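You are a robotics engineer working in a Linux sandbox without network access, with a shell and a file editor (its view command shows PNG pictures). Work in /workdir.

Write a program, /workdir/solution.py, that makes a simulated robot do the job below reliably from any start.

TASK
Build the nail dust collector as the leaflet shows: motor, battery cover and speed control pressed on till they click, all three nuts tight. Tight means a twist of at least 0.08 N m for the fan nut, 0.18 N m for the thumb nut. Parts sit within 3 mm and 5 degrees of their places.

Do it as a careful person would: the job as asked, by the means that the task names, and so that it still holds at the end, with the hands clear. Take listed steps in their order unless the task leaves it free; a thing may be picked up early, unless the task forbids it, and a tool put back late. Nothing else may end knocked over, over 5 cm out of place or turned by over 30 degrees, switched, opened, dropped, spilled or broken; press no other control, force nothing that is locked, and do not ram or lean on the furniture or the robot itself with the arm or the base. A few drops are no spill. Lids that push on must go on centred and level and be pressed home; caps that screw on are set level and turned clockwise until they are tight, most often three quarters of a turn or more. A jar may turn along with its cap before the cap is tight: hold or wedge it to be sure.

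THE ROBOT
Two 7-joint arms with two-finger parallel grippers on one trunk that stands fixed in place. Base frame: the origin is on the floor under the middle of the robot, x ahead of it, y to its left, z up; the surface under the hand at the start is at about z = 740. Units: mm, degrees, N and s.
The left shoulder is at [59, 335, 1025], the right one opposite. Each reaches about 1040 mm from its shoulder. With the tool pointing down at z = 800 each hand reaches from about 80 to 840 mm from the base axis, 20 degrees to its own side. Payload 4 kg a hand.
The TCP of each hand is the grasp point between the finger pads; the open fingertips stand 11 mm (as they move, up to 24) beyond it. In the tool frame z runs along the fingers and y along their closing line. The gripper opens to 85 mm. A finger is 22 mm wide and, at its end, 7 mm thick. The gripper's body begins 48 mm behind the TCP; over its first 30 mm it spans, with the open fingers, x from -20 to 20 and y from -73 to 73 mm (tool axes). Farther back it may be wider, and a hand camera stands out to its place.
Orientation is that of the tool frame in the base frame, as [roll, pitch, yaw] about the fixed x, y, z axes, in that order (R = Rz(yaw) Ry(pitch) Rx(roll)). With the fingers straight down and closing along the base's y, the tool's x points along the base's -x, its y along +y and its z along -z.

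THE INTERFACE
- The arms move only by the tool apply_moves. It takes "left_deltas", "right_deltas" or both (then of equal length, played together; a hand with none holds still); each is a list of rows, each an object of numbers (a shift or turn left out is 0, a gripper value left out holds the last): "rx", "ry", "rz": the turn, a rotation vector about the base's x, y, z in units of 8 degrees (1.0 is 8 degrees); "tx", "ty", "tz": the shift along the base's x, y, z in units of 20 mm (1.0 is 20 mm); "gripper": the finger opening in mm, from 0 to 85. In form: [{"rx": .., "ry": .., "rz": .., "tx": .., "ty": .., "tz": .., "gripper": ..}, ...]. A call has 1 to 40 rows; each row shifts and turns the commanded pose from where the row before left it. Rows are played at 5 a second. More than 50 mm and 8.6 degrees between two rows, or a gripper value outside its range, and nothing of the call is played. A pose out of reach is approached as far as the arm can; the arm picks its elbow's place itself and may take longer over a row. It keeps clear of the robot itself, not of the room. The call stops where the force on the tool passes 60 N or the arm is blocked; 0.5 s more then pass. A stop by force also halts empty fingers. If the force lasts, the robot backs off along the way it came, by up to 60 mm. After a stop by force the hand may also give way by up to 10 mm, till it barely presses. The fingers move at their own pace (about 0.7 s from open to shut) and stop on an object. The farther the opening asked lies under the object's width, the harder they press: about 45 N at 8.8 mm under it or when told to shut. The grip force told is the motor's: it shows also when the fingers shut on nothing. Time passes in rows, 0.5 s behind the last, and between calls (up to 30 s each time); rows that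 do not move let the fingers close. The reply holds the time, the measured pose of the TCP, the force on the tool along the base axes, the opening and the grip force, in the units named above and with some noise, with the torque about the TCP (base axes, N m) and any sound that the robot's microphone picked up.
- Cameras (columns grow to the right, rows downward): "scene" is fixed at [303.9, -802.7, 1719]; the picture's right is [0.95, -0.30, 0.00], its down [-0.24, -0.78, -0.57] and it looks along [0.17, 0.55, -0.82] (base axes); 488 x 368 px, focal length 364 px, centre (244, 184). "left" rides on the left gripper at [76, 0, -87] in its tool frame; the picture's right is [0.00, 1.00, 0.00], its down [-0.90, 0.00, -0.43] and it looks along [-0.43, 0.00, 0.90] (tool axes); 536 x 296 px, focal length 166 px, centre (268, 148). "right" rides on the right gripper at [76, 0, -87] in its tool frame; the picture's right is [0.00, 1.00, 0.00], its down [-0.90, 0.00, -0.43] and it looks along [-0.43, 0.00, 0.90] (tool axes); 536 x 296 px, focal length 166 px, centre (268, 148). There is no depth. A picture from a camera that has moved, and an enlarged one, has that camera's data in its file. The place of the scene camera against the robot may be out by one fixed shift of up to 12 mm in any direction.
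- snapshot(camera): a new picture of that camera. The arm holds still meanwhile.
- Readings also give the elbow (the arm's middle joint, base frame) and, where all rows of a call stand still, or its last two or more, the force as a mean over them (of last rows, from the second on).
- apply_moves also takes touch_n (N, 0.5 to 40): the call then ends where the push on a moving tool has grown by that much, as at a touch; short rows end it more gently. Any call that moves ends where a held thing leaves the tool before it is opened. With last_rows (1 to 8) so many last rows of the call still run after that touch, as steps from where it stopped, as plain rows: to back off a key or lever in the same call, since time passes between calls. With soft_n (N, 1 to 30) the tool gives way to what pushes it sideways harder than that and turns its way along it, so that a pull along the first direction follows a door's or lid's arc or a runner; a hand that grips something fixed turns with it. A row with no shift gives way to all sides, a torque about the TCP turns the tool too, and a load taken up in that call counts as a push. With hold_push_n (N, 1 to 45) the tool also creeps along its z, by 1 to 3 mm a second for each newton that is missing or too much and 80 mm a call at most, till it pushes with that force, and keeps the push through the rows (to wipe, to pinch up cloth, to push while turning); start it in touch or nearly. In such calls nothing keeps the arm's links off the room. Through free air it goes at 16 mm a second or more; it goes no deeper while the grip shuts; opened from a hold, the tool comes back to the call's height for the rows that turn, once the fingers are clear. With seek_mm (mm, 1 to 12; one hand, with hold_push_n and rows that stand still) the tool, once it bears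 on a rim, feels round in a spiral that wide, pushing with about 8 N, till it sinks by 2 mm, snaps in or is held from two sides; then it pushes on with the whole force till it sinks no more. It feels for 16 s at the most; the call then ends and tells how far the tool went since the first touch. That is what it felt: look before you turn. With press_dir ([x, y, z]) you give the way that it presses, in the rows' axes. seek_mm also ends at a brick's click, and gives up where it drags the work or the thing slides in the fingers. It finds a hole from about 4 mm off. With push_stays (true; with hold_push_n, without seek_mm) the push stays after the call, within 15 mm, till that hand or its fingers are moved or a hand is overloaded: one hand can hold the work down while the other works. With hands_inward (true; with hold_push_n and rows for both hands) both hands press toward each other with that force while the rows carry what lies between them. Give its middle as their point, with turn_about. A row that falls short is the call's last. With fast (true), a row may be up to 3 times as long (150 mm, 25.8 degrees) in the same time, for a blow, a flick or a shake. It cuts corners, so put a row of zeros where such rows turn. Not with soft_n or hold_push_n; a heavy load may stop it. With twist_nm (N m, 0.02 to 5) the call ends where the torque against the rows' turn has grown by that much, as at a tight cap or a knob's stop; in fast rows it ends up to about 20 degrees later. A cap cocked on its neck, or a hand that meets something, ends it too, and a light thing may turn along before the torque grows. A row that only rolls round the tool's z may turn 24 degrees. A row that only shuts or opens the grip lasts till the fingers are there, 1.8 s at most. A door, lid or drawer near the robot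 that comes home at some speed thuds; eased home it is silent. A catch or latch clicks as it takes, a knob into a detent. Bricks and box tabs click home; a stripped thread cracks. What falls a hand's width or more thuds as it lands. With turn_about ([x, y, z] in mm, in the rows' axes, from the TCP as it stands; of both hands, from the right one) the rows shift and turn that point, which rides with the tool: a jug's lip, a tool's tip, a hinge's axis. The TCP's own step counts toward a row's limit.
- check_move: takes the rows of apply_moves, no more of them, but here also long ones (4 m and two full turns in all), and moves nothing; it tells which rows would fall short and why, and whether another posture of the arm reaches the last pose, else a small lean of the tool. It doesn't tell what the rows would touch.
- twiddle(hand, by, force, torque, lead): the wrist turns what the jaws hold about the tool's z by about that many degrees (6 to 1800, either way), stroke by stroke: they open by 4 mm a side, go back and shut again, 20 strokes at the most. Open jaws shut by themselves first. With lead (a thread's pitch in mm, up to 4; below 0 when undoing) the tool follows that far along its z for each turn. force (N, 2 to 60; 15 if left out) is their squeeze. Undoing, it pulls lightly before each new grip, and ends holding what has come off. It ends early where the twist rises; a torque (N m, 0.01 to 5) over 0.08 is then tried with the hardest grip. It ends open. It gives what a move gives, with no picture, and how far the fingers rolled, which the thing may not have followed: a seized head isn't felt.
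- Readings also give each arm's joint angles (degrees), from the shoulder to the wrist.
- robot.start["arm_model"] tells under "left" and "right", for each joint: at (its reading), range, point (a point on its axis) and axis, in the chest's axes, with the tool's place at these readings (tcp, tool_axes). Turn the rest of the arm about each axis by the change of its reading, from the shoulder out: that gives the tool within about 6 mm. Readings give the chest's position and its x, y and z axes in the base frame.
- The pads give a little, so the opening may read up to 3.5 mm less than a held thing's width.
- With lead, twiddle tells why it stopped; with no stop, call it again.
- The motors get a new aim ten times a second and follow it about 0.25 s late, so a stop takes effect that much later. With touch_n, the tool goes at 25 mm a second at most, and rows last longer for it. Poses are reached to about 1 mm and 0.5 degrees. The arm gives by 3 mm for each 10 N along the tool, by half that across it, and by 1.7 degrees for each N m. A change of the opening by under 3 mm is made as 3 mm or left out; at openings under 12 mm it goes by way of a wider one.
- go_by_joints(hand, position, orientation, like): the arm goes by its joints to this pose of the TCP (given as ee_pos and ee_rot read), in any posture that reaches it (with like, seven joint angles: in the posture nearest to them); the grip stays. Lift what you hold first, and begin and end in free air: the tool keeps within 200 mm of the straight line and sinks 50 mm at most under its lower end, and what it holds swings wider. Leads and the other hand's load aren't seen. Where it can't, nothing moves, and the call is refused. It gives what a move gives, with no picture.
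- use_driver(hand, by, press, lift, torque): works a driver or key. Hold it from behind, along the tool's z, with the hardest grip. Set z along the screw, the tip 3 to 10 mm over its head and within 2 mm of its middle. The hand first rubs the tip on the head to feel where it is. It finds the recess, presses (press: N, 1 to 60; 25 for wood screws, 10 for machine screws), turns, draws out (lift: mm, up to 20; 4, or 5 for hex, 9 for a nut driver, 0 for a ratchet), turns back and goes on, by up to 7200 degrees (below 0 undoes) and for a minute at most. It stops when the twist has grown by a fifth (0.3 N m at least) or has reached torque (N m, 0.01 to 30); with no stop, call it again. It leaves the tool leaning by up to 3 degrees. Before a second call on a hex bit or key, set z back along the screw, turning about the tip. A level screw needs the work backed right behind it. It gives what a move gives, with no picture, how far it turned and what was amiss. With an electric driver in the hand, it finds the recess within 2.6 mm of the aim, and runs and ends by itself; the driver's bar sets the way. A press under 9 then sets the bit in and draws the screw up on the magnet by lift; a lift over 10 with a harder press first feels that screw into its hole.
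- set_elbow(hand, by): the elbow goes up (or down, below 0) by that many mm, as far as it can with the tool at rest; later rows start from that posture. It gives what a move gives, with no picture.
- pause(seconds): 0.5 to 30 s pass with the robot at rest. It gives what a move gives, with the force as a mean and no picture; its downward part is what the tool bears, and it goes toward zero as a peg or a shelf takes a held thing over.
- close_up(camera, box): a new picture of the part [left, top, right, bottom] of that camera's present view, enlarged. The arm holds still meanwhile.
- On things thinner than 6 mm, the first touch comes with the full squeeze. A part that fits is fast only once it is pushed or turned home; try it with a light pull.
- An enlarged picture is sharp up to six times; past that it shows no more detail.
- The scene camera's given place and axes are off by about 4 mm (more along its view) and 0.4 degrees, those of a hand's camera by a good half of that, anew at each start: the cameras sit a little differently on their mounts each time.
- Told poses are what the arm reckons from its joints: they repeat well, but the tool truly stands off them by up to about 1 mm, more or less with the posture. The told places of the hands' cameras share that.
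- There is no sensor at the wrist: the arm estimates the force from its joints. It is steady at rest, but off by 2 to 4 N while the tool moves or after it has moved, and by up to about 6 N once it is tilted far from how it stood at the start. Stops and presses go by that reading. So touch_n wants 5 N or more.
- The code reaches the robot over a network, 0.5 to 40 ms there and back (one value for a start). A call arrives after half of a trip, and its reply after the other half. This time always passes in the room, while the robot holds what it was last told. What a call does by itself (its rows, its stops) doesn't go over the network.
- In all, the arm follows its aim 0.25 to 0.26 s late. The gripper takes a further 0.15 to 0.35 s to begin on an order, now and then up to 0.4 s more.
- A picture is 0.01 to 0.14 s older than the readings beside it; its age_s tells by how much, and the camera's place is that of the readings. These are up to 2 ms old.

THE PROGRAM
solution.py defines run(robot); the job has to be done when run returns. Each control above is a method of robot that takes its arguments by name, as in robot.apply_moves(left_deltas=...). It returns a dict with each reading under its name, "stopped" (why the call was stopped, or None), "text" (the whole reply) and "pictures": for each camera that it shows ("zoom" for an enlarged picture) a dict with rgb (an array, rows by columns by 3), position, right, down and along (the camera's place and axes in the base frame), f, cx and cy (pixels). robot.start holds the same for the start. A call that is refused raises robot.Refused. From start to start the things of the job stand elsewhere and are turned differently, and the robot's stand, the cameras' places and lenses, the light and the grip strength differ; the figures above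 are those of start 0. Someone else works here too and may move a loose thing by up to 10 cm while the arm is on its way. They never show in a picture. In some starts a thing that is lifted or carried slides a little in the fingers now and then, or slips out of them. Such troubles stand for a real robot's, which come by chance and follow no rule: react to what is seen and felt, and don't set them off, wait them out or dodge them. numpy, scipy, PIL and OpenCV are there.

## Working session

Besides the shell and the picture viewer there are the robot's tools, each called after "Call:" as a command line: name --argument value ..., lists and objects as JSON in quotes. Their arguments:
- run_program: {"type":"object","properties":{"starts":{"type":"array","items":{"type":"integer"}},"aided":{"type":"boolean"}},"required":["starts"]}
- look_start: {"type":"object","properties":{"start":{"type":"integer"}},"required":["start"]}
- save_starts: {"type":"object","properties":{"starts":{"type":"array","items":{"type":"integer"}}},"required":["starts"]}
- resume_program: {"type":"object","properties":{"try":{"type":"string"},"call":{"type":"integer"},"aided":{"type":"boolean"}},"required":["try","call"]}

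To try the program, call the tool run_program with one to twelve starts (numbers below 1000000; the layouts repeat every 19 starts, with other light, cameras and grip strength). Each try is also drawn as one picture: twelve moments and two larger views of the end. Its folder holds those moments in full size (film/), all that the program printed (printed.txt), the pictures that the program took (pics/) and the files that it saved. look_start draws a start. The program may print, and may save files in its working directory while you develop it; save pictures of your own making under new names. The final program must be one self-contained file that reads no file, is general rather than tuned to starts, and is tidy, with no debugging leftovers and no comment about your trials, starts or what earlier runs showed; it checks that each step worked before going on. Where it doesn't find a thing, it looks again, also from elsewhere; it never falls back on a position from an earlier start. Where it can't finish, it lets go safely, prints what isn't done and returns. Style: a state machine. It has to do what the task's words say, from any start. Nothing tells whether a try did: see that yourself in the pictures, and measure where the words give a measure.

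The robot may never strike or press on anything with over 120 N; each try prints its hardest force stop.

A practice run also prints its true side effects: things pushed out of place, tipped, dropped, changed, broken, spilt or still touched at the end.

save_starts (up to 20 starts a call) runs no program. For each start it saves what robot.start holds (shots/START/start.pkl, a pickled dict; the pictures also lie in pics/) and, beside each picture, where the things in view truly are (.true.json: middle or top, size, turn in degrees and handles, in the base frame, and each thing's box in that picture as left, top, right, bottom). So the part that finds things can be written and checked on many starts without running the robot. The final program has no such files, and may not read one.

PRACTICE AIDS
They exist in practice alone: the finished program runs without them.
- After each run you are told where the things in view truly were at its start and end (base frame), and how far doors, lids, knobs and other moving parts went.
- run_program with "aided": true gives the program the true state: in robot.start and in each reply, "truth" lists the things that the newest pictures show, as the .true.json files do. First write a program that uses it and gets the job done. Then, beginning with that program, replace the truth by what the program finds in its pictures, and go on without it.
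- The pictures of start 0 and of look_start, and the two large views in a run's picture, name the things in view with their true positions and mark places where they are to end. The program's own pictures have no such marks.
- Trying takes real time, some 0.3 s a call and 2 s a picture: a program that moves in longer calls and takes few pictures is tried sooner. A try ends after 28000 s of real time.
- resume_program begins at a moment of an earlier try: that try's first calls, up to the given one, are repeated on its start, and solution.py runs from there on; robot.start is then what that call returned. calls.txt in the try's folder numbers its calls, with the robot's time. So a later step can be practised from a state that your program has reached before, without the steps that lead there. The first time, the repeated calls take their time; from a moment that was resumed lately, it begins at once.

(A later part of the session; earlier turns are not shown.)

```bash
cd /workdir && cat src/c_vision.py src/c2_detect.py src/c3_examine.py
```

```text
# ----------------------------------------------------------------------------
# Pictures
# ----------------------------------------------------------------------------

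CAMERA = Pose((76, 0, -87), rot_y(-25.47) @ rot_z(90))
CAMERA_F, CAMERA_SIZE = 166.3, vec(536, 296)


def sample(image, pixels):
    """Bilinear look-up at an array of pixel positions."""
    flat = pixels.reshape(-1, 2).astype(np.float32)
    padded = np.zeros((len(flat) // 512 + 1, 512, 2), np.float32)
    padded.reshape(-1, 2)[:len(flat)] = flat
    values = cv2.remap(image, padded, None, cv2.INTER_LINEAR, borderMode=cv2.BORDER_REPLICATE)
    return values.reshape(-1, *image.shape[2:])[:len(flat)].reshape(*pixels.shape[:-1], *image.shape[2:])


@dataclass(eq=False)
class Lens:
    """What has been learned about one hand's camera."""
    mount: Pose = CAMERA
    table_hue: np.ndarray = None


class View:
    """A picture by a hand's camera, with the pose of that hand."""

    def __init__(self, picture, lens, position, opening):
        axes = orthonormal(np.column_stack([picture[key] for key in ("right", "down", "along")]))
        self.tool = Pose(position, axes @ CAMERA.R.T)
        self.hand = Body(hand_shape(round(opening)), self.tool)
        self.lens = lens
        self.rgb = np.asarray(picture["rgb"])
        self.f = float(picture["f"])
        self.centre = vec(picture["cx"], picture["cy"]) - 0.5
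        self.size = vec(self.rgb.shape[1], self.rgb.shape[0])

    def smooth(self):
        return cv2.GaussianBlur(self.rgb.astype(np.float32), (0, 0), 0.9)

    @property
    def camera(self):
        return self.tool @ self.lens.mount

    def project(self, points):
        local = self.camera.inverse()(points)
        return self.centre + self.f * local[..., :2] / np.maximum(local[..., 2:], 1.0)

    def rays(self, pixels):
        flat = (pixels - self.centre) / self.f
        return np.concatenate([flat, np.ones_like(flat[..., :1])], -1) @ self.camera.R.T

    def inside(self, pixels, margin=0.0):
        return np.all((pixels >= margin) & (pixels <= self.size - 1 - margin), -1)

    def scale(self, point):
        """Pixels to a millimetre at that point."""
        return self.f / max(self.camera.inverse()(point)[2], 20.0)

    def sees(self, points, bodies):
        """Which points are in the picture and hidden neither by the hand nor by those bodies."""
        seen, eye = self.inside(self.project(points), 3), self.camera.p
        for body in (self.hand, *bodies):
            if seen.any() and body.could_hide(points[seen], eye):
                seen[seen] = ~body.hides(points[seen], eye, 1.0)
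        return seen


# ----------------------------------------------------------------------------
# Fitting a model to the edges in pictures
# ----------------------------------------------------------------------------

class Profiles:
    """The change of colour across each visible edge point of a body, `reach` mm to both sides."""

    def __init__(self, view, body, others, reach):
        eye, edges = view.camera.p, body.shape.edges
        points, tangents = body.pose(edges[:, :3]), edges[:, 3:6] @ body.pose.R.T
        across = np.cross(tangents, unit(points - eye))
        beside = unit(across) * edges[:, 6:]
        points = points + beside
        seen = (np.linalg.norm(across, axis=1) > 0.15) & (beside @ body.pose.R[:, 2] > -0.5)
        seen &= ~body.hides(points, eye, -0.8)
        seen[seen] = view.sees(points[seen], others)
        self.seen, self.points, self.across = seen, points[seen], unit(across[seen])
        self.pixel = 1 / view.scale(body.pose.p)
        self.step = self.pixel / 2
        self.middle = math.ceil(reach / self.step) + 3
        self.offsets = np.arange(-self.middle, self.middle + 1) * self.step
        lines = self.points[:, None] + self.across[:, None] * self.offsets[:, None]
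        colours = sum(sample(view.smooth, view.project(lines + tangents[seen, None] * side * self.pixel))
                      for side in (-1.5, 0, 1.5)) / 3
        change = np.linalg.norm(np.gradient(colours, axis=1), axis=2) / self.step
        self.change = change / (colours.mean((1, 2))[:, None] + 25) * max(self.pixel, 0.25)

    def levers(self, frame):
        """How each point's offset grows with the shifts and turns of that frame."""
        points, across = frame.inverse()(self.points), self.across @ frame.R
        return np.hstack([across, np.cross(points, across) * math.pi / 180])

    def nearest(self, reach):
        """The offset of the clearest edge near each point, and how clear it is."""
        rows, change = np.arange(len(self.points)), self.change
        peaks = np.zeros_like(change)
        peaks[:, 1:-1] = change[:, 1:-1] * (change[:, 1:-1] >= np.maximum(change[:, :-2], change[:, 2:]))
        best = np.argmax(np.sqrt(peaks) * np.exp(-0.5 * (self.offsets / reach) ** 2), 1)
        best = np.clip(best, 1, len(self.offsets) - 2)
        before, peak, after = (change[rows, best + k] for k in (-1, 0, 1))
        part = 0.5 * (before - after) / np.minimum(before - 2 * peak + after, -1e-6)
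        return self.offsets[best] + self.step * np.clip(part, -0.5, 0.5), clarity(peaks[rows, best])

    def scores(self, offsets, blur):
        """The summed clarity for each row of trial offsets."""
        spread = cv2.dilate(clarity(self.change), np.ones((1, 2 * int(blur / self.step) + 1), np.uint8))
        index = np.clip(np.rint(offsets / self.step).astype(int) + self.middle, 0, 2 * self.middle)
        return spread[np.arange(len(self.points)), index].sum(1)


def clarity(change):
    return change ** 2 / (change ** 2 + 0.08 ** 2)


def twist_pose(twist):
    return Pose(twist[:3], from_rotvec(twist[3:]))


def solve(levers, offsets, weights, start, noise):
    """Robust least squares that holds the unknowns, now at `start`, to about one."""
    step = np.zeros(len(start))
    for _ in range(4):
        w = weights / (1 + ((offsets - levers @ step) / noise) ** 2)
        w = w * 10 / max(w.sum(), 10) / noise ** 2
        step = np.linalg.solve(levers.T @ (levers * w[:, None]) + np.eye(len(start)),
                               levers.T @ (w * offsets) - start)
    return start + step


@dataclass
class Fit:
    """A fitted pose, the share of the edges that is in view and the share of these that bears it out."""
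    pose: Pose
    support: float = 0.0
    seen: float = 0.0


def fit(views, body, others, play, frame=None):
    """Fits a body that may be off by `play`: shifts and turns along its own or that frame's axes."""
    play, frame = vec(*play), frame or body.pose
    free = np.flatnonzero(play)
    sweep = play * vec(1, 1, 1, *[math.radians(body.shape.radius)] * 3)

    def moved(amounts):
        twist = np.zeros(6)
        twist[free] = amounts * play[free]
        pose = frame @ twist_pose(twist) @ frame.inverse() @ body.pose
        return Body(body.shape, Pose(pose.p, orthonormal(pose.R)))

    def measure(amounts, reach):
        found = [Profiles(view, moved(amounts), others, reach) for view in views]
        found = [f for f in found if len(f.points)]
        return found, [f.levers(frame)[:, free] * play[free] for f in found]

    amounts = np.zeros(len(free))
    found, levers = measure(amounts, norm(sweep))
    if sum(len(f.points) for f in found) < 10:
        return Fit(body.pose)
    grain = max(0.7, found[0].pixel, (np.prod(2 * sweep[free]) / min(14 ** len(free), 8000)) ** (1 / len(free)))
    trials = vec(*itertools.product(*(np.linspace(-1, 1, 2 * round(s / grain) + 1) * (s > grain / 2)
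                                      for s in sweep[free])))
    scores = sum(f.scores(trials @ l.T, grain / 2) for f, l in zip(found, levers))
    amounts = trials[np.argmax(scores * (1 - 0.04 * (trials ** 2).mean(1)))]
    for reach in (1.5 * grain, 1.0, 0.6):
        reach = max(reach, 1.2 * found[0].pixel)
        found, levers = measure(amounts, 2 * reach)
        if not found:
            return Fit(body.pose)
        offsets, clear = (np.concatenate(c) for c in zip(*(f.nearest(reach) for f in found)))
        before, levers = amounts, np.vstack(levers)
        amounts = solve(levers, offsets, clear, before, reach / 2)
    left = offsets - levers @ (amounts - before)
    return Fit(moved(amounts).pose, float(np.mean(clear * (np.abs(left) < reach))),
               len(left) / len(body.shape.edges))


def calibrate(views, housing, others):
    """Corrects the camera's mount from views of the housing; returns the housing's fit."""
    lens, amounts = views[0].lens, np.zeros(9)
    free, play = [0, 1, 5], vec(3, 3, 5, 0.4, 0.4, 0.4, 10, 10, 3)
    poses = [fit([view], housing, others, (15, 15, 12, 0, 0, 2.5)).pose for view in views]
    mount, start = lens.mount, poses[0].at_height(housing.pose.p[2])
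    for reach, noise in ((1.2, 1.5), (1.5, 0.4), (1.0, 0.2), (0.8, 0.15), (0.6, 0.1)):
        levers, offsets, clear = [], [], []
        for view, pose in zip(views, poses):
            found = Profiles(view, Body(housing.shape, pose), others, 2 * reach)
            common = start @ twist_pose(vec(*amounts[6:8] * play[6:8], 0, 0, 0, amounts[8] * play[8]))
            apart = found.points - common(pose.inverse()(found.points))
            offset, weight = found.nearest(reach)
            levers.append(np.hstack([-found.levers(view.camera), found.levers(common)[:, free]]) * play)
            offsets.append(offset + np.sum(apart * found.across, 1))
            clear.append(weight)
        levers, offsets, clear = np.vstack(levers), np.concatenate(offsets), np.concatenate(clear)
        before = amounts
        amounts = solve(levers, offsets, clear, before, noise)
        lens.mount = mount @ twist_pose(amounts[:6] * play[:6])
        poses = [start @ twist_pose(vec(*amounts[6:8] * play[6:8], 0, 0, 0, amounts[8] * play[8]))] * len(views)
    left = offsets - levers @ (amounts - before)
    return Fit(poses[0], float(np.mean(clear * (np.abs(left) < reach))))


# ----------------------------------------------------------------------------
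# Finding things by their colour and outline
# ----------------------------------------------------------------------------

# Hues as log(red / green) and log(green / blue), counted from the table's.
PALETTE = {"table": (0, 0), "grey": (-0.18, -0.21), "wood": (0.01, 0.15), "gold": (0.08, 0.47),
           "red": (0.75, -0.27), "pink": (0.15, -0.27), "blue": (-0.40, -0.52), "teal": (-0.52, -0.21)}
CHART_CORNER, CHART_SIZE = vec(150, -850), vec(950, 1550)
SURE, LIKELY = 0.55, 0.3


def colours_of(view):
    """The index in the palette for each pixel."""
    hues = -np.diff(np.log(view.smooth + 6), axis=2)
    if view.lens.table_hue is None:
        spots = level(vec(*itertools.product(range(300, 850, 10), range(-550, 400, 10))), TABLE)
        seen = sample(hues, view.project(spots[view.sees(spots, [])]))
        warm = np.linalg.norm(seen - np.percentile(seen, 70, axis=0), axis=1) < 0.1
        view.lens.table_hue = np.median(seen[warm], 0)
    hues -= view.lens.table_hue
    return np.argmin([np.sum((hues - hue) ** 2, 2) for hue in PALETTE.values()], 0).astype(np.uint8)


@dataclass
class Match:
    """A thing, the share of its outline that is in view and the share that parts its colour from others."""
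    thing: Thing
    score: float = 0.0
    seen: float = 0.0


class Chart:
    """A view laid flat on the table: 1 where it shows the kind's colour, -1 elsewhere, 0 where it is hidden."""

    def __init__(self, view, kind, others, coarsest=5.0):
        self.kind, self.eye = kind, view.camera.p
        self.cell = float(np.clip(kind.shape.radius / 30, 1.3, coarsest))
        lens = vec((view.f, 0, view.centre[0]), (0, view.f, view.centre[1]), (0, 0, 1))
        cells = np.column_stack([(self.cell, 0, 0), (0, self.cell, 0), vec(*CHART_CORNER, TABLE) - self.eye])
        signs = np.float32([1 if name in kind.colours else -1 for name in PALETTE])[colours_of(view)]
        self.signs = cv2.warpPerspective(signs, lens @ view.camera.R.T @ cells,
                                         (CHART_SIZE / self.cell).astype(int), flags=cv2.WARP_INVERSE_MAP)
        alike = [other for other in others if kind.colours & (other.kind.colours | {"grey"})]
        self.signs[grown(self.shadow(view.hand, *alike), 3 / self.cell) > 0] = 0
        self.signs[(self.shadow(*others) > 0) & (self.signs < 0)] = 0

    def flat(self, points):
        """Where on the table these points are seen."""
        rays = points - self.eye
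        return self.eye[:2] + rays[..., :2] * (self.eye[2] - TABLE) / np.maximum(-rays[..., 2:], 5)

    def shadow(self, *bodies):
        """The cells that these bodies cover as seen from the camera."""
        mask = np.zeros(self.signs.shape, np.uint8)
        for body in bodies:
            for corners in body.shape.opaque_corners:
                flat = self.flat(body.pose(corners))
                outline = cv2.convexHull(np.rint((flat - CHART_CORNER) / self.cell * 8).astype(np.int32))
                cv2.fillConvexPoly(mask, outline, 1, shift=3)
        return mask

    def foreshortening(self, thing):
        return 1 - (thing.top - TABLE) / 2 / (self.eye[2] - TABLE)

    def match(self, thing, reach):
        """The thing where its outline suits the colour best, within `reach` mm."""
        mask, r = self.shadow(thing), math.ceil(reach / self.cell)
        x, y, width, height = cv2.boundingRect(mask)
        if min(width, height) < 3:
            return Match(thing)
        inner = np.pad(mask[y:y + height, x:x + width], 4)
        inner, outer = inner - grown(inner, -3), grown(inner, 3) - inner
        weights = (inner / inner.sum() - outer / outer.sum()).astype(np.float32) / 2
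        signs = cv2.warpAffine(self.signs, vec((1, 0, r + 4 - x), (0, 1, r + 4 - y)),
                               (width + 2 * r + 8, height + 2 * r + 8), flags=cv2.INTER_NEAREST)
        _, score, _, (i, j) = cv2.minMaxLoc(cv2.matchTemplate(signs, weights, cv2.TM_CCORR))
        seen = np.abs(weights * signs[j:j + height + 8, i:i + width + 8]).sum()
        shift = vec(i - r, j - r, 0) * self.cell * self.foreshortening(thing)
        return Match(Thing(thing.kind, thing.pose.shifted(shift)), score, float(seen))

    def patches(self):
        """The middles and reaches of the patches of colour that are of about the kind's size."""
        _, _, boxes, middles = cv2.connectedComponentsWithStats((cv2.blur(self.signs, (3, 3)) > 0.2).astype(np.uint8))
        across = np.ptp(self.kind.shape.cloud, axis=0)
        for box, middle in zip(boxes[1:], middles[1:]):
            size = box[2:4].max() * self.cell
            if box[4] * self.cell ** 2 > across[0] * across[1] / 8 and size < 3 * across.max() + 150:
                yield CHART_CORNER + middle * self.cell, size / 2

    def candidates(self):
        """The best match on each patch for each way in which the kind may rest."""
        kind, step = self.kind, math.degrees(3 * self.cell / self.kind.shape.radius)
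        for (middle, reach), attitude in itertools.product(self.patches(), kind.attitudes):
            period = (kind.turn if attitude[2, 2] > 0.5 else 360) or 1
            poses = [resting(kind, rot_z(yaw) @ attitude) for yaw in np.arange(-period / 2, period / 2, step)]
            spot = self.eye[:2] + (middle - self.eye[:2]) * self.foreshortening(Thing(kind, poses[0]))
            for _ in range(4):
                best, pose = max(((self.match(Thing(kind, pose.shifted(vec(*spot, 0))), reach), pose)
                                  for pose in poses), key=lambda pair: pair[0].score)
                spot, before = (best.thing.pose.p - pose.p)[:2], spot
                reach = norm(spot - before)
                if reach < 4 * self.cell or best.score < 0.25 * best.seen:
                    break
            yield best


def grown(mask, cells):
    """The mask grown by that many cells, or shrunk if they are below zero."""
    disc = cv2.getStructuringElement(cv2.MORPH_ELLIPSE, (2 * round(abs(cells)) + 1,) * 2)
    return (cv2.dilate if cells > 0 else cv2.erode)(mask, disc)


def resting(kind, R):
    """The pose of a thing that is turned so and rests on the table, its middle over the origin."""
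    cloud = kind.shape.cloud @ R.T
    return Pose((*-(cloud.min(0) + cloud.max(0))[:2] / 2, TABLE - cloud[:, 2].min()), R)


def detect(views, kind, others, least_support):
    """The best match for a thing of this kind that its edges and the other views bear out, or None."""
    charts, best, best_merit = [Chart(view, kind, others) for view in views], None, 0.03
    for view, chart in zip(views, charts):
        for match in chart.candidates():
            if match.score < 0.3 * match.seen:
                continue
            thing, cell = match.thing, chart.cell
            edges = fit([view], thing, others, thing.play(1.5 * cell + 1, math.degrees(2 * cell / kind.shape.radius)))
            thing.pose = edges.pose
            if edges.support < least_support or edges.seen < 0.35 or thing.gap(others) < -6:
                continue
            evidence = sum(m.score - 0.2 * m.seen for m in (other.match(thing, 7) for other in charts))
            merit = evidence * edges.support * edges.seen * (0.6 if kind is BATTERY and thing.pose.tilt > 45 else 1)
            if merit > best_merit:
                best, best_merit = match, merit
    return best


def follow(view, thing, others):
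    """The thing if this view leaves it where it was, another one if it has moved, or None if it is gone."""
    here = Chart(view, thing.kind, others).match(thing, 5)
    if here.seen < 0.5 or here.score > 0.7 * here.seen:
        return thing
    found = detect([view], thing.kind, others, SURE)
    if found and found.score > here.score + 0.1:
        moved = thing.shape.distance(thing.pose.inverse()(found.thing.cloud)).max()
        return found.thing if moved > 5 else thing
    return thing if here.score > 0.15 * here.seen else None


def shows_minus(view, battery):
    """Whether the end taken for the battery's top is its minus pole, which is as blue as its sleeve."""
    face = battery.pose(level(np.vstack([ring(3, 8), ring(5, 12)]), 64))
    facing = unit(view.camera.p - face[0]) @ battery.pose.R[:, 2] > 0.25
    blue = np.float32(colours_of(view) == list(PALETTE).index("blue"))
    return facing and view.sees(face, []).all() and sample(blue, view.project(face)).mean() > 0.6


# ----------------------------------------------------------------------------
# Telling how a part lies that may have fallen anyhow
# ----------------------------------------------------------------------------

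WAYS = ring(1, 24)


class Silhouette:
    """How far the patch of colour next to a point reaches each way on a chart, and whether it is seen to end there."""

    def __init__(self, chart, point):
        self.chart, solid = chart, (chart.signs > 0).astype(np.uint8)
        _, labels, boxes, _ = cv2.connectedComponentsWithStats(solid)
        solid[boxes[labels, 4] * chart.cell ** 2 < 25] = 0
        _, labels = cv2.connectedComponents(grown(solid, 4 / chart.cell))
        cells = np.argwhere(solid)
        spots, labels = CHART_CORNER + cells[:, ::-1] * chart.cell, labels[tuple(cells.T)]
        nearness = np.exp(-np.sum((spots - chart.flat(point)) ** 2, 1) / (chart.kind.shape.radius + 15) ** 2)
        self.found = nearness.sum() * chart.cell ** 2 > 20
        if self.found:
            spots = spots[labels == np.argmax(np.bincount(labels, nearness))]
            self.tips = spots[np.argmax(spots @ WAYS.T, 0)] + WAYS * chart.cell / 2
            beyond = (self.tips + WAYS * 4 - CHART_CORNER) / chart.cell
            self.ends = sample(chart.signs, beyond) != 0

    def shortfall(self, corners):
        """By how much the outline of each set of corners falls short of the patch each way."""
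        return np.sum(self.tips * WAYS, 1) - (self.chart.flat(corners) @ WAYS.T).max(-2)

    def levers(self, point):
        """How the outline of something at that point reaches farther with its shifts."""
        eye = self.chart.eye
        slope = np.sum((self.tips - eye[:2]) * WAYS, 1) / (eye[2] - TABLE)
        return np.column_stack([WAYS, slope]) * (eye[2] - TABLE) / (eye[2] - point[2])


def placed_by(silhouettes, shape, turns, point):
    """For each of the shape's turns, the place of its middle that suits the silhouettes best, and the misfit."""
    corners = shape.cloud[ConvexHull(shape.cloud, qhull_options="A0.999").vertices] - shape.middle
    corners, middles = corners @ turns.transpose(0, 2, 1), np.tile(point, (len(turns), 1))
    levers = np.vstack([s.levers(point) for s in silhouettes])
    ends, slack = np.concatenate([s.ends for s in silhouettes]), 1 + shape.radius / 40
    for _ in range(6):
        short = np.hstack([s.shortfall(corners + middles[:, None]) for s in silhouettes])
        trust = np.where(ends | (short > 0), 1.0, 0.15)
        weighted = (trust / np.hypot(short, slack))[..., None] * levers
        middles += np.linalg.solve(levers.T @ weighted + 0.01 * np.eye(3),
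                                   weighted.transpose(0, 2, 1) @ short[..., None])[..., 0]
        middles[:, 2] = np.clip(middles[:, 2], TABLE - corners[..., 2].min(1) - 2, TABLE + 130)
    return middles, np.mean(trust * np.log1p((short / slack) ** 2), 1)


def all_turns(kind):
    """Attitudes about 15 degrees apart, short of those that look alike."""
    return np.array([rot_z(azimuth) @ rot_y(tilt) @ rot_z(spin) for tilt in range(0, 181, 15)
                     for azimuth in np.linspace(0, 360, max(1, round(24 * math.sin(math.radians(tilt)))), False)
                     for spin in np.arange(0, kind.turn or 1, 13)])


def turn_between(kind, R, other):
    """The angle between two attitudes of a thing of that kind."""
    spin = wrap(heading((other.T @ R)[:, 0]), kind.turn or 1e-6)
    return math.hypot(Pose(R=other.T @ R).tilt, spin)


def outlined_poses(views, kind, others, point):
    """The poses near that point in which a thing of this kind would show the silhouettes that are seen."""
    silhouettes = [s for s in (Silhouette(Chart(view, kind, others, 1.5), point) for view in views) if s.found]
    if len(silhouettes) < 2:
        return []
    turns, chosen, poses = all_turns(kind), [], []
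    middles, misfits = placed_by(silhouettes, kind.shape, turns, point)
    for index in np.argsort(misfits):
        R, middle = turns[index], middles[index]
        if len(chosen) < 10 and all(turn_between(kind, R, other) > 24 for other in chosen):
            chosen.append(R)
            for step in (6, 4, 2, 1):
                near = R @ from_rotvec(vec(*itertools.product((-step, 0, step), repeat=3)))
                places, misfit = placed_by(silhouettes, kind.shape, near, middle)
                R, middle = near[np.argmin(misfit)], places[np.argmin(misfit)]
            poses.append((misfit.min(), Pose(middle - R @ kind.shape.middle, R)))
    return [pose for misfit, pose in poses if misfit < 2 * min(m for m, _ in poses) + 0.15]


def settled(thing):
    """The thing laid square on its nearest side, and on the table if it is near that."""
    R, shape = thing.pose.R, thing.shape
    up = np.sign(R[2]) * (np.abs(R[2]) == np.abs(R[2]).max())
    if not thing.kind.turn and abs(R[2, 2]) < 0.7:
        up = unit(R[2] * (1, 1, 0))
    R = Rotation.align_vectors([UP], [R @ up])[0].as_matrix() @ R
    laid = Thing(thing.kind, Pose(thing.middle - R @ shape.middle, R))
    if laid.bottom < TABLE + 4:
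        laid.pose = laid.pose.raised(TABLE - laid.bottom)
    return laid


def examine(views, guess, others):
    """The thing that these views show about where the guess is, in whatever way it lies, or None."""
    kind, best, best_merit = guess.kind, None, 0.0
    turn = math.degrees(3 / kind.shape.radius)
    for pose in [guess.pose] + outlined_poses(views, kind, others, guess.middle):
        thing = Thing(kind, pose)
        free = fit(views, thing, others, (2.5, 2.5, 2.5, turn, turn, turn * bool(kind.turn)), Pose(thing.middle, pose.R))
        thing.pose = free.pose
        laid = settled(thing)
        square = fit(views, laid, others, laid.play(2, turn / 2), laid.frame)
        laid.pose = square.pose
        for candidate, found, bonus in ((thing, free, 0), (laid, square, 0.03)):
            gap = min(candidate.gap(others), candidate.bottom - TABLE)
            merit = (found.support + bonus - 0.4 - 0.03 * max(abs(gap) - 2, 0)) * found.seen
            if DEBUG: print('     t%3.0f sup %.2f seen %.2f gap %.1f merit %.3f' % (candidate.pose.tilt, found.support, found.seen, gap, merit), candidate.middle)
            if merit > best_merit:
                best, best_merit = candidate, merit
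    examine.merit = best_merit
    return best
DEBUG = False
```

```bash
cd /workdir && cat src/d_arm.py src/e_plan.py
```

```text
# ----------------------------------------------------------------------------
# One arm
# ----------------------------------------------------------------------------

class Trouble(Exception):
    """Something did not go as planned; the step has to be taken up anew."""


class Slipped(Trouble):
    """The part has left the fingers."""


class Refusal(Trouble):
    """The robot would not play a move."""


STILL = {"tx": 0.0}
GIVE = 0.5  # how far the hand gives way for each newton that it bears


class Ear:
    """Follows by their sounds whether the catches hold."""

    def __init__(self):
        self.latched = True

    def listen(self, text):
        for row in text.splitlines():
            for word in row.replace(",", " ").split() if row.startswith("heard:") else ():
                self.latched = {"snap": True, "pop": False}.get(word, self.latched)


class Arm:
    """Moves one arm and keeps its readings and its commanded pose."""

    def __init__(self, robot, name, ear):
        self.robot, self.name, self.ear = robot, name, ear
        self.kinematics = Kinematics(robot.start, name)
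        self.lens = Lens()
        self.held_width = None
        self.settled = True
        self._read(robot.start)
        self.command = self.pose

    def _read(self, reply):
        def reading(key):
            return reply[f"{self.name}_{key}"]
        self.pose = Pose(reading("ee_pos"), Rotation.from_euler("xyz", reading("ee_rot"), True).as_matrix())
        self.joints = vec(*reading("joint angles"))
        self.force = float(reading("ft_force")[2])
        self.opening = float(reading("width"))
        self.stopped = str(reply.get("stopped") or "")
        self.text = reply["text"]
        self.ear.listen(self.text)

    def _call(self, control, goal, **arguments):
        try:
            self._read(control(**arguments))
        except self.robot.Refused as refusal:
            raise Refusal(f"a move was refused: {refusal}") from refusal
        self.settled = False
        fell_short = "out of reach" in self.text
        self.command = self.pose if self.stopped or fell_short else goal
        if self.held_width and ("left the tool" in self.stopped or self.opening < self.held_width - 3):
            self.held_width = None
            raise Slipped("the part slipped out of the fingers")
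        if "limit" in self.stopped or "blocked" in self.stopped:
            raise Trouble("the hand ran into something")
        if fell_short and norm(self.pose.p - goal.p) > 3:
            raise Trouble("a pose was out of reach")

    def _play(self, rows, goal, **options):
        self._call(self.robot.apply_moves, goal, **{f"{self.name}_deltas": rows}, **options)

    def line(self, goal, step=35.0, opening=None, touch=None):
        """A straight move of `step` mm a row; True if it ended at a touch."""
        start = self.command
        shift, turn = goal.p - start.p, to_rotvec(goal.R @ start.R.T)
        count = int(np.clip(math.ceil(max(norm(shift) / step, norm(turn) / 6)), 1, 40))
        row = dict(zip(("tx", "ty", "tz", "rx", "ry", "rz"),
                       map(float, [*(shift / count / 20), *(turn / count / 8)])))
        if opening is not None:
            row["gripper"] = float(opening)
        self._play([row] * count, goal, **({"touch_n": touch} if touch else {}))
        if "on the row's line" in self.text:
            part = float((self.pose.p - start.p) @ shift / max(shift @ shift, 1e-9))
            self.command = Pose(start.p + shift * part, from_rotvec(turn * part) @ start.R)
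        return bool(self.stopped)

    def lower(self, goal, opening=None):
        """Goes down gently to a pose on the way to which nothing should be met."""
        if self.line(goal, step=5, opening=opening, touch=10):
            raise Trouble("the hand met something on its way down")

    def creep(self, goal):
        """A short way down that also takes out half of what the hand stands off its commanded pose."""
        self.lower(goal.shifted((self.command.p - self.pose.p) * vec(0.5, 0.5, 0)))

    def jump(self, goal):
        """Goes through free air to the goal, leaning if it has to: by the joints, or else straight."""
        goal = self.kinematics.within_reach(goal)
        if goal is None:
            raise Trouble("a pose was out of reach")
        *between, last = self.kinematics.path(self.joints, self.kinematics.nearest(goal, self.joints))
        try:
            for tool, q in [(self.kinematics.tool(q), q) for q in between] + [(goal, last)]:
                angles = Rotation.from_matrix(tool.R).as_euler("xyz", True)
                self._call(self.robot.go_by_joints, tool, hand=self.name, position=tool.p.tolist(),
                           orientation=angles.tolist(), like=q.tolist())
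        except Refusal:
            self.line(goal, step=25)

    def glide(self, goal):
        """Goes straight through free air to the goal, leaning if it has to."""
        self.line(self.kinematics.within_reach(goal) or goal, step=25)

    def rise(self, height):
        """Goes straight up to at least that height."""
        if self.command.p[2] < height - 2:
            self.glide(self.command.at_height(height))

    def grip(self, opening):
        self.held_width = None
        self._play([{"gripper": float(np.clip(opening, 0, 85))}, STILL], self.command)

    def hold(self, width):
        """Shuts the fingers firmly on a thing of that width."""
        self.grip(width - 10)
        if not max(width - 4.5, 2.5) < self.opening < width + 2.5:
            raise Trouble("the fingers did not close on the part")
        self.held_width = self.opening

    def let_go(self, opening):
        """Takes the load off the hand where it stands and opens the fingers."""
        self.held_width = None
        self.line(self.command.shifted(self.bearing * (self.command.p[2] - self.pose.p[2])))
        self.grip(opening)

    @property
    def bearing(self):
        """The way to drive the hand for a straight push; the arm gives outward under its load."""
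        return -UP - 0.33 * rot_z(self.kinematics.azimuth(self.pose.p))[:, 0]

    def push(self, force):
        """Bears straight down with that force for a while."""
        self._play([STILL] * 7, self.command, hold_push_n=force, press_dir=unit(self.bearing).tolist())
        depth = self.command.p[2] - self.pose.p[2] + GIVE * max(self.force, 0.0)
        self.command = self.command.shifted(self.bearing * depth)

    def roll(self, degrees, sink=0.0, step=24.0, twist=None):
        """Turns clockwise while sinking by that much; returns how far it turned."""
        start, count = self.command, math.ceil(abs(degrees) / step)
        row = {"rz": -degrees / count / 8, "tz": -sink / count / 20}
        goal = Pose(start.p - UP * sink, rot_z(-degrees) @ start.R)
        self._play([row] * count, goal, **({"twist_nm": twist} if twist else {}))
        if not self.stopped:
            return degrees
        return degrees / 2 + wrap(start.yaw - self.pose.yaw - degrees / 2)

    def settle(self):
        """Lets the arm come to rest."""
        if not self.settled:
            self._play([STILL] * 3, self.command)
            self.settled = True

    def picture(self, box):
        self.settle()
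        reply = self.robot.close_up(camera=self.name, box=[float(v) for v in box])
        self.ear.listen(reply["text"])
        return reply["pictures"]["zoom"]

    def look(self, points, margin=6.0):
        """An enlarged view of these points and that much around them."""
        self.settle()
        local = (self.pose @ CAMERA).inverse()(points)
        depth = np.maximum(local[:, 2:], 20.0)
        pixels = np.clip(CAMERA_SIZE / 2 + CAMERA_F * local[:, :2] / depth, 0, CAMERA_SIZE)
        low, high = pixels.min(0), pixels.max(0)
        share = ((high - low + 2 * margin * CAMERA_F / np.median(depth)) / CAMERA_SIZE).max()
        half = CAMERA_SIZE * np.clip(share, 1 / 6, 1) / 2
        middle = np.clip((low + high) / 2, half, CAMERA_SIZE - half)
        picture = self.picture([*(middle - half), *(middle + half)])
        return View(picture, self.lens, self.pose.p, self.opening)

    def overview(self):
        """A sharp view of all that lies beyond the fingers, put together from four."""
        tiles = [[self.picture([x, y, x + 180, y + 99]) for x in (88, 268)] for y in (0, 99)]
        whole = dict(tiles[0][0], rgb=np.vstack([np.hstack([t["rgb"] for t in row]) for row in tiles]))
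        return View(whole, self.lens, self.pose.p, self.opening)


# ----------------------------------------------------------------------------
# What is where, and how to move it
# ----------------------------------------------------------------------------

class World:
    """What is known of the things on the table, and how many steps are done."""

    def __init__(self):
        self.known = []
        self.missed = []
        self.shunned = []
        self.lost_at = None
        self.done = 0
        self.calibrated = False
        self.area = None

    @property
    def step(self):
        return STEPS[self.done]

    @property
    def housing(self):
        return self.first(HOUSING)

    @property
    def loose(self):
        return [thing for thing in self.known if thing.kind.width]

    def first(self, kind):
        return next((thing for thing in self.known if thing.kind is kind), None)

    def things(self, but=None):
        """All that is known, with the parts that are built in."""
        steps = STEPS[:self.done] if self.housing else ()
        built = [Thing(step.kind, self.housing.pose @ step.place) for step in steps]
        return [thing for thing in self.known + built if thing is not but]

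    def lacking(self):
        """The kinds of the things that ought to be on the table and are not known, the largest first."""
        parts = [RACK] + [step.kind for step in STEPS[self.done:]] if self.calibrated else []
        wanted = [HOUSING, LEAFLET] + sorted(parts, key=lambda kind: -kind.shape.radius)
        for thing in self.known:
            wanted.remove(thing.kind)
        return wanted

    def lose(self, thing):
        """Notes that a thing is not where it was thought to be."""
        if thing in self.known:
            self.known.remove(thing)
            self.missed.append(thing)
            self.lost_at = thing.pose.p

    def review(self, view, held=None):
        """Follows up the known things in a new view."""
        for thing in list(self.known):
            now = thing if thing is held else follow(view, thing, self.things(but=thing))
            if now is not thing:
                self.lose(thing)
                self.known += [now] if now else []

    def discover(self, views, least_support):
        """Looks in these views for what is lacking; where a thing was missed, only a sure match counts."""
        for kind in self.lacking():
            doubtful = [thing for thing in self.missed if thing.kind is kind and least_support < SURE]
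            found = detect(views, kind, self.things() + doubtful, least_support)
            self.known += [found.thing] if found else []
        if not self.lacking():
            self.lost_at = None

    def free_spots(self, part):
        """Points amid the things' first places, with the room that the part would have there."""
        low, high = self.area.min_bound, self.area.max_bound
        spots = vec(*itertools.product(np.arange(low[0], high[0], 25), np.arange(low[1], high[1], 25)))
        spots = spots[(spots @ self.area.equations[:, :2].T + self.area.equations[:, 2]).max(1) < -25]
        taken = self.things(but=part) + self.shunned + [t for t in self.missed if t.kind in self.lacking()]
        room = np.linalg.norm(spots[:, None] - np.vstack([t.cloud[:, :2] for t in taken]), axis=2).min(1)
        inside = [t.shape.distance(t.pose.inverse()(level(spots, TABLE + 1))) < 0 for t in taken]
        room[np.any(inside, 0)] = 0
        return spots, room - np.linalg.norm(part.shape.cloud[:, :2], axis=1).max()


class Grasp(Pose):
    """The tool's pose in a part's frame, and the width that the fingers close on."""

    def __init__(self, p, R, width):
        super().__init__(p, R)
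        self.width, self.opening = width, round(width + 12)


@dataclass(eq=False)
class Move:
    """One arm takes a part to a goal.

    The goal of a final move is in the housing's frame; any other sets the part
    down where it can be taken better or is out of the way.
    """
    arm: Arm
    part: Thing
    grasp: Grasp
    goal: Pose
    final: bool
    score: float
    placed: bool = False


STROKE = 288.0


def clears_table(tool, opening):
    cloud = hand_shape(round(opening)).cloud
    return np.all(tool(cloud)[:, 2] > TABLE + np.where(cloud[:, 2] < -40, 10.0, 1.3))


def room_for(arm, tool, opening, things):
    """The gap that the hand has at this pose; under zero if it cannot be there."""
    if not arm.kinematics.reaches(tool) or not clears_table(tool, opening):
        return -math.inf
    return Body(hand_shape(opening), tool).gap(things, 14.0)


def ease(arm, tool):
    """A preference for an elbow that is not folded up and a wrist that is not wound round."""
    q = next(arm.kinematics.postures(tool))
    return -max(q[3] - 115, 0) / 4 - abs(q[4]) / 60 - abs(q[6]) / 100


def upright_grasp(width, tips, spin):
    return Grasp((0, 0, tips + fingertip(width)), tool_down(spin), width)


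def leaning_grasp(width, tips, spin, lean, aside, depth):
    """A grasp with the part's axis `depth` up the finger pads and `aside` of their middle."""
    R = tool_down(spin, lean)
    on_pad = vec(-np.sign(lean) * aside, 0, fingertip(width) - depth)
    return Grasp(vec(0, 0, tips + 6) - R @ on_pad, R, width)


def plan_final(world, arm, part, pose):
    """The best move that takes the part from this pose straight to its place, or None."""
    if pose.tilt > 10:
        return None
    step, kind, things = world.step, part.kind, world.things(but=part)

    def rated(tool, opening, least):
        room = room_for(arm, tool, opening, things)
        return room + ease(arm, tool) if room >= least else -math.inf

    grasps = [upright_grasp(kind.width, kind.tips, spin) for spin in kind.spins]
    take, grasp = max(((rated(pose @ g, g.opening, 2.0), g) for g in grasps), key=lambda pair: pair[0])
    place = world.housing.pose @ step.place
    spins = kind.spins
    if step.screws:
        spins = [arm.kinematics.azimuth(place.p) + STROKE / 2 - (place @ grasp).yaw]
    put, spin = max((rated(place @ upright(0, 0, step.rest, spin) @ grasp, grasp.opening - 6, 0.0), spin)
                    for spin in spins)
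    if take + put == -math.inf:
        return None
    return Move(arm, part, grasp, step.place @ upright(0, 0, 0, spin), True, take + put / 4)


def possible_grasps(arm, part, things, to_stand):
    """The grasps that the arm can take, leaning if need be, with their scores, the best first.

    A lying part that is to be stood up is taken with the camera facing its top.
    """
    kind, found = part.kind, []
    alone = [Body(kind.shape, Pose())]
    holds = [(kind.width, kind.tips)] + ([kind.stem] if kind.stem and not to_stand else [])
    lying = part.pose.tilt > 45
    leans = range(0 if to_stand else -130, 131, 5) if lying else range(-40, 41, 8)
    for hold, spin, lean in itertools.product(holds, kind.spins, leans):
        _, slant, downward = (part.pose.R @ tool_down(spin, lean))[2]
        if abs(slant) > 0.3 or downward > -0.7:
            continue
        for aside, depth in ((0, 9), (3, 7), (6, 5), (0, 5)):
            grasp = leaning_grasp(*hold, spin, lean, aside, depth) if lean else upright_grasp(*hold, spin)
            tool = part.pose @ grasp
            if not all(clears_table(t, grasp.width) for t in [tool] + [grasp.raised(TABLE)] * to_stand):
                continue
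            room = room_for(arm, tool, grasp.opening, things)
            if room >= 2.0 and Body(hand_shape(grasp.opening), grasp).gap(alone) > 0.8:
                steepest = max(180 - tool.tilt, abs(lean) * to_stand)
                drawback = steepest / 8 + 10 * abs(slant) + 8 * (hold is kind.stem)
                found.append((room + ease(arm, tool) + depth / 3 - drawback, grasp))
                break
            if room < -6 or not lean:
                break
    return sorted(found, key=lambda pair: -pair[0])


def plan_set_down(world, arm, part, grasps, attitude, onward):
    """The best move that rests the part in that attitude on a free spot, or None.

    `onward` rates what can be done with it from there, or gives None.
    """
    if not grasps:
        return None
    things, place = world.things(but=part), (world.housing or part).pose.p
    spots, rooms = world.free_spots(part)
    merit = np.minimum(rooms, 70) - 0.05 * (np.linalg.norm(spots - part.pose.p[:2], axis=1)
                                            + np.linalg.norm(spots - place[:2], axis=1))
    moves, tried = [], []
    for index in np.argsort(-merit):
        if rooms[index] < 5 or any(norm(spots[index] - spot) < 40 for spot in tried):
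            continue
        tried.append(spots[index])
        options = []
        for (score, grasp), yaw in itertools.product(grasps[:4], range(0, 360, 30)):
            goal = upright(*spots[index], 0, yaw) @ attitude
            room = room_for(arm, goal @ grasp, grasp.opening, things)
            if room >= 6.0 and arm.kinematics.reaches((goal @ grasp).raised(70)):
                options.append(Move(arm, part, grasp, goal, False, score + room + ease(arm, goal @ grasp)))
        best = max(options, key=lambda move: move.score, default=None)
        prospect = onward(best.goal) if best else None
        if prospect is not None:
            best.score += prospect + merit[index] / 10
            moves.append(best)
        if len(moves) == 3:
            break
    return max(moves, key=lambda move: move.score, default=None)


def plan_standing(world, arms, arm, part):
    """Stands the part where a final move can start."""
    def onward(pose):
        moves = [plan_final(world, other, part, pose) for other in arms]
        return max((move.score for move in moves if move), default=None)

    grasps = possible_grasps(arm, part, world.things(but=part), True)
    return plan_set_down(world, arm, part, grasps, upright(0, 0, TABLE), onward)


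def plan_shifting(world, arms, arm, part):
    """Brings a lying part out to where it can be stood up."""
    def onward(pose):
        grasps = [possible_grasps(other, Thing(part.kind, pose), things, True) for other in arms]
        return max((found[0][0] for found in grasps if found), default=None)

    things = world.things(but=part)
    attitude = Pose(UP * part.pose.p[2], part.pose.R)
    return plan_set_down(world, arm, part, possible_grasps(arm, part, things, False), attitude, onward)


def plan_clearing(world, arms, arm, part):
    """Takes a neighbour that is in the way of the part to a free spot."""
    def onward(pose):
        return 0.0 if norm(pose.p - part.pose.p) > 170 else None

    for other in sorted(world.loose, key=lambda thing: norm(thing.pose.p - part.pose.p))[1:4]:
        rest = [thing for thing in world.things(but=part) if thing is not other]
        if any(possible_grasps(any_arm, part, rest, False) for any_arm in arms):
            grasps = possible_grasps(arm, other, world.things(but=other), True)
            move = plan_set_down(world, arm, other, grasps, upright(0, 0, TABLE), onward)
            if move:
                return move
    return None


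def plan_move(world, arms, last_arm):
    """The next move for the present step, or None."""
    pairs = [(arm, part) for part in world.loose if part.kind is world.step.kind for arm in arms]
    for plan in (lambda arm, part: plan_final(world, arm, part, part.pose),
                 functools.partial(plan_standing, world, arms),
                 functools.partial(plan_shifting, world, arms),
                 functools.partial(plan_clearing, world, arms)):
        moves = [move for move in itertools.starmap(plan, pairs) if move]
        if moves:
            return max(moves, key=lambda move: move.score + 2 * (move.arm is last_arm))
    return None
```

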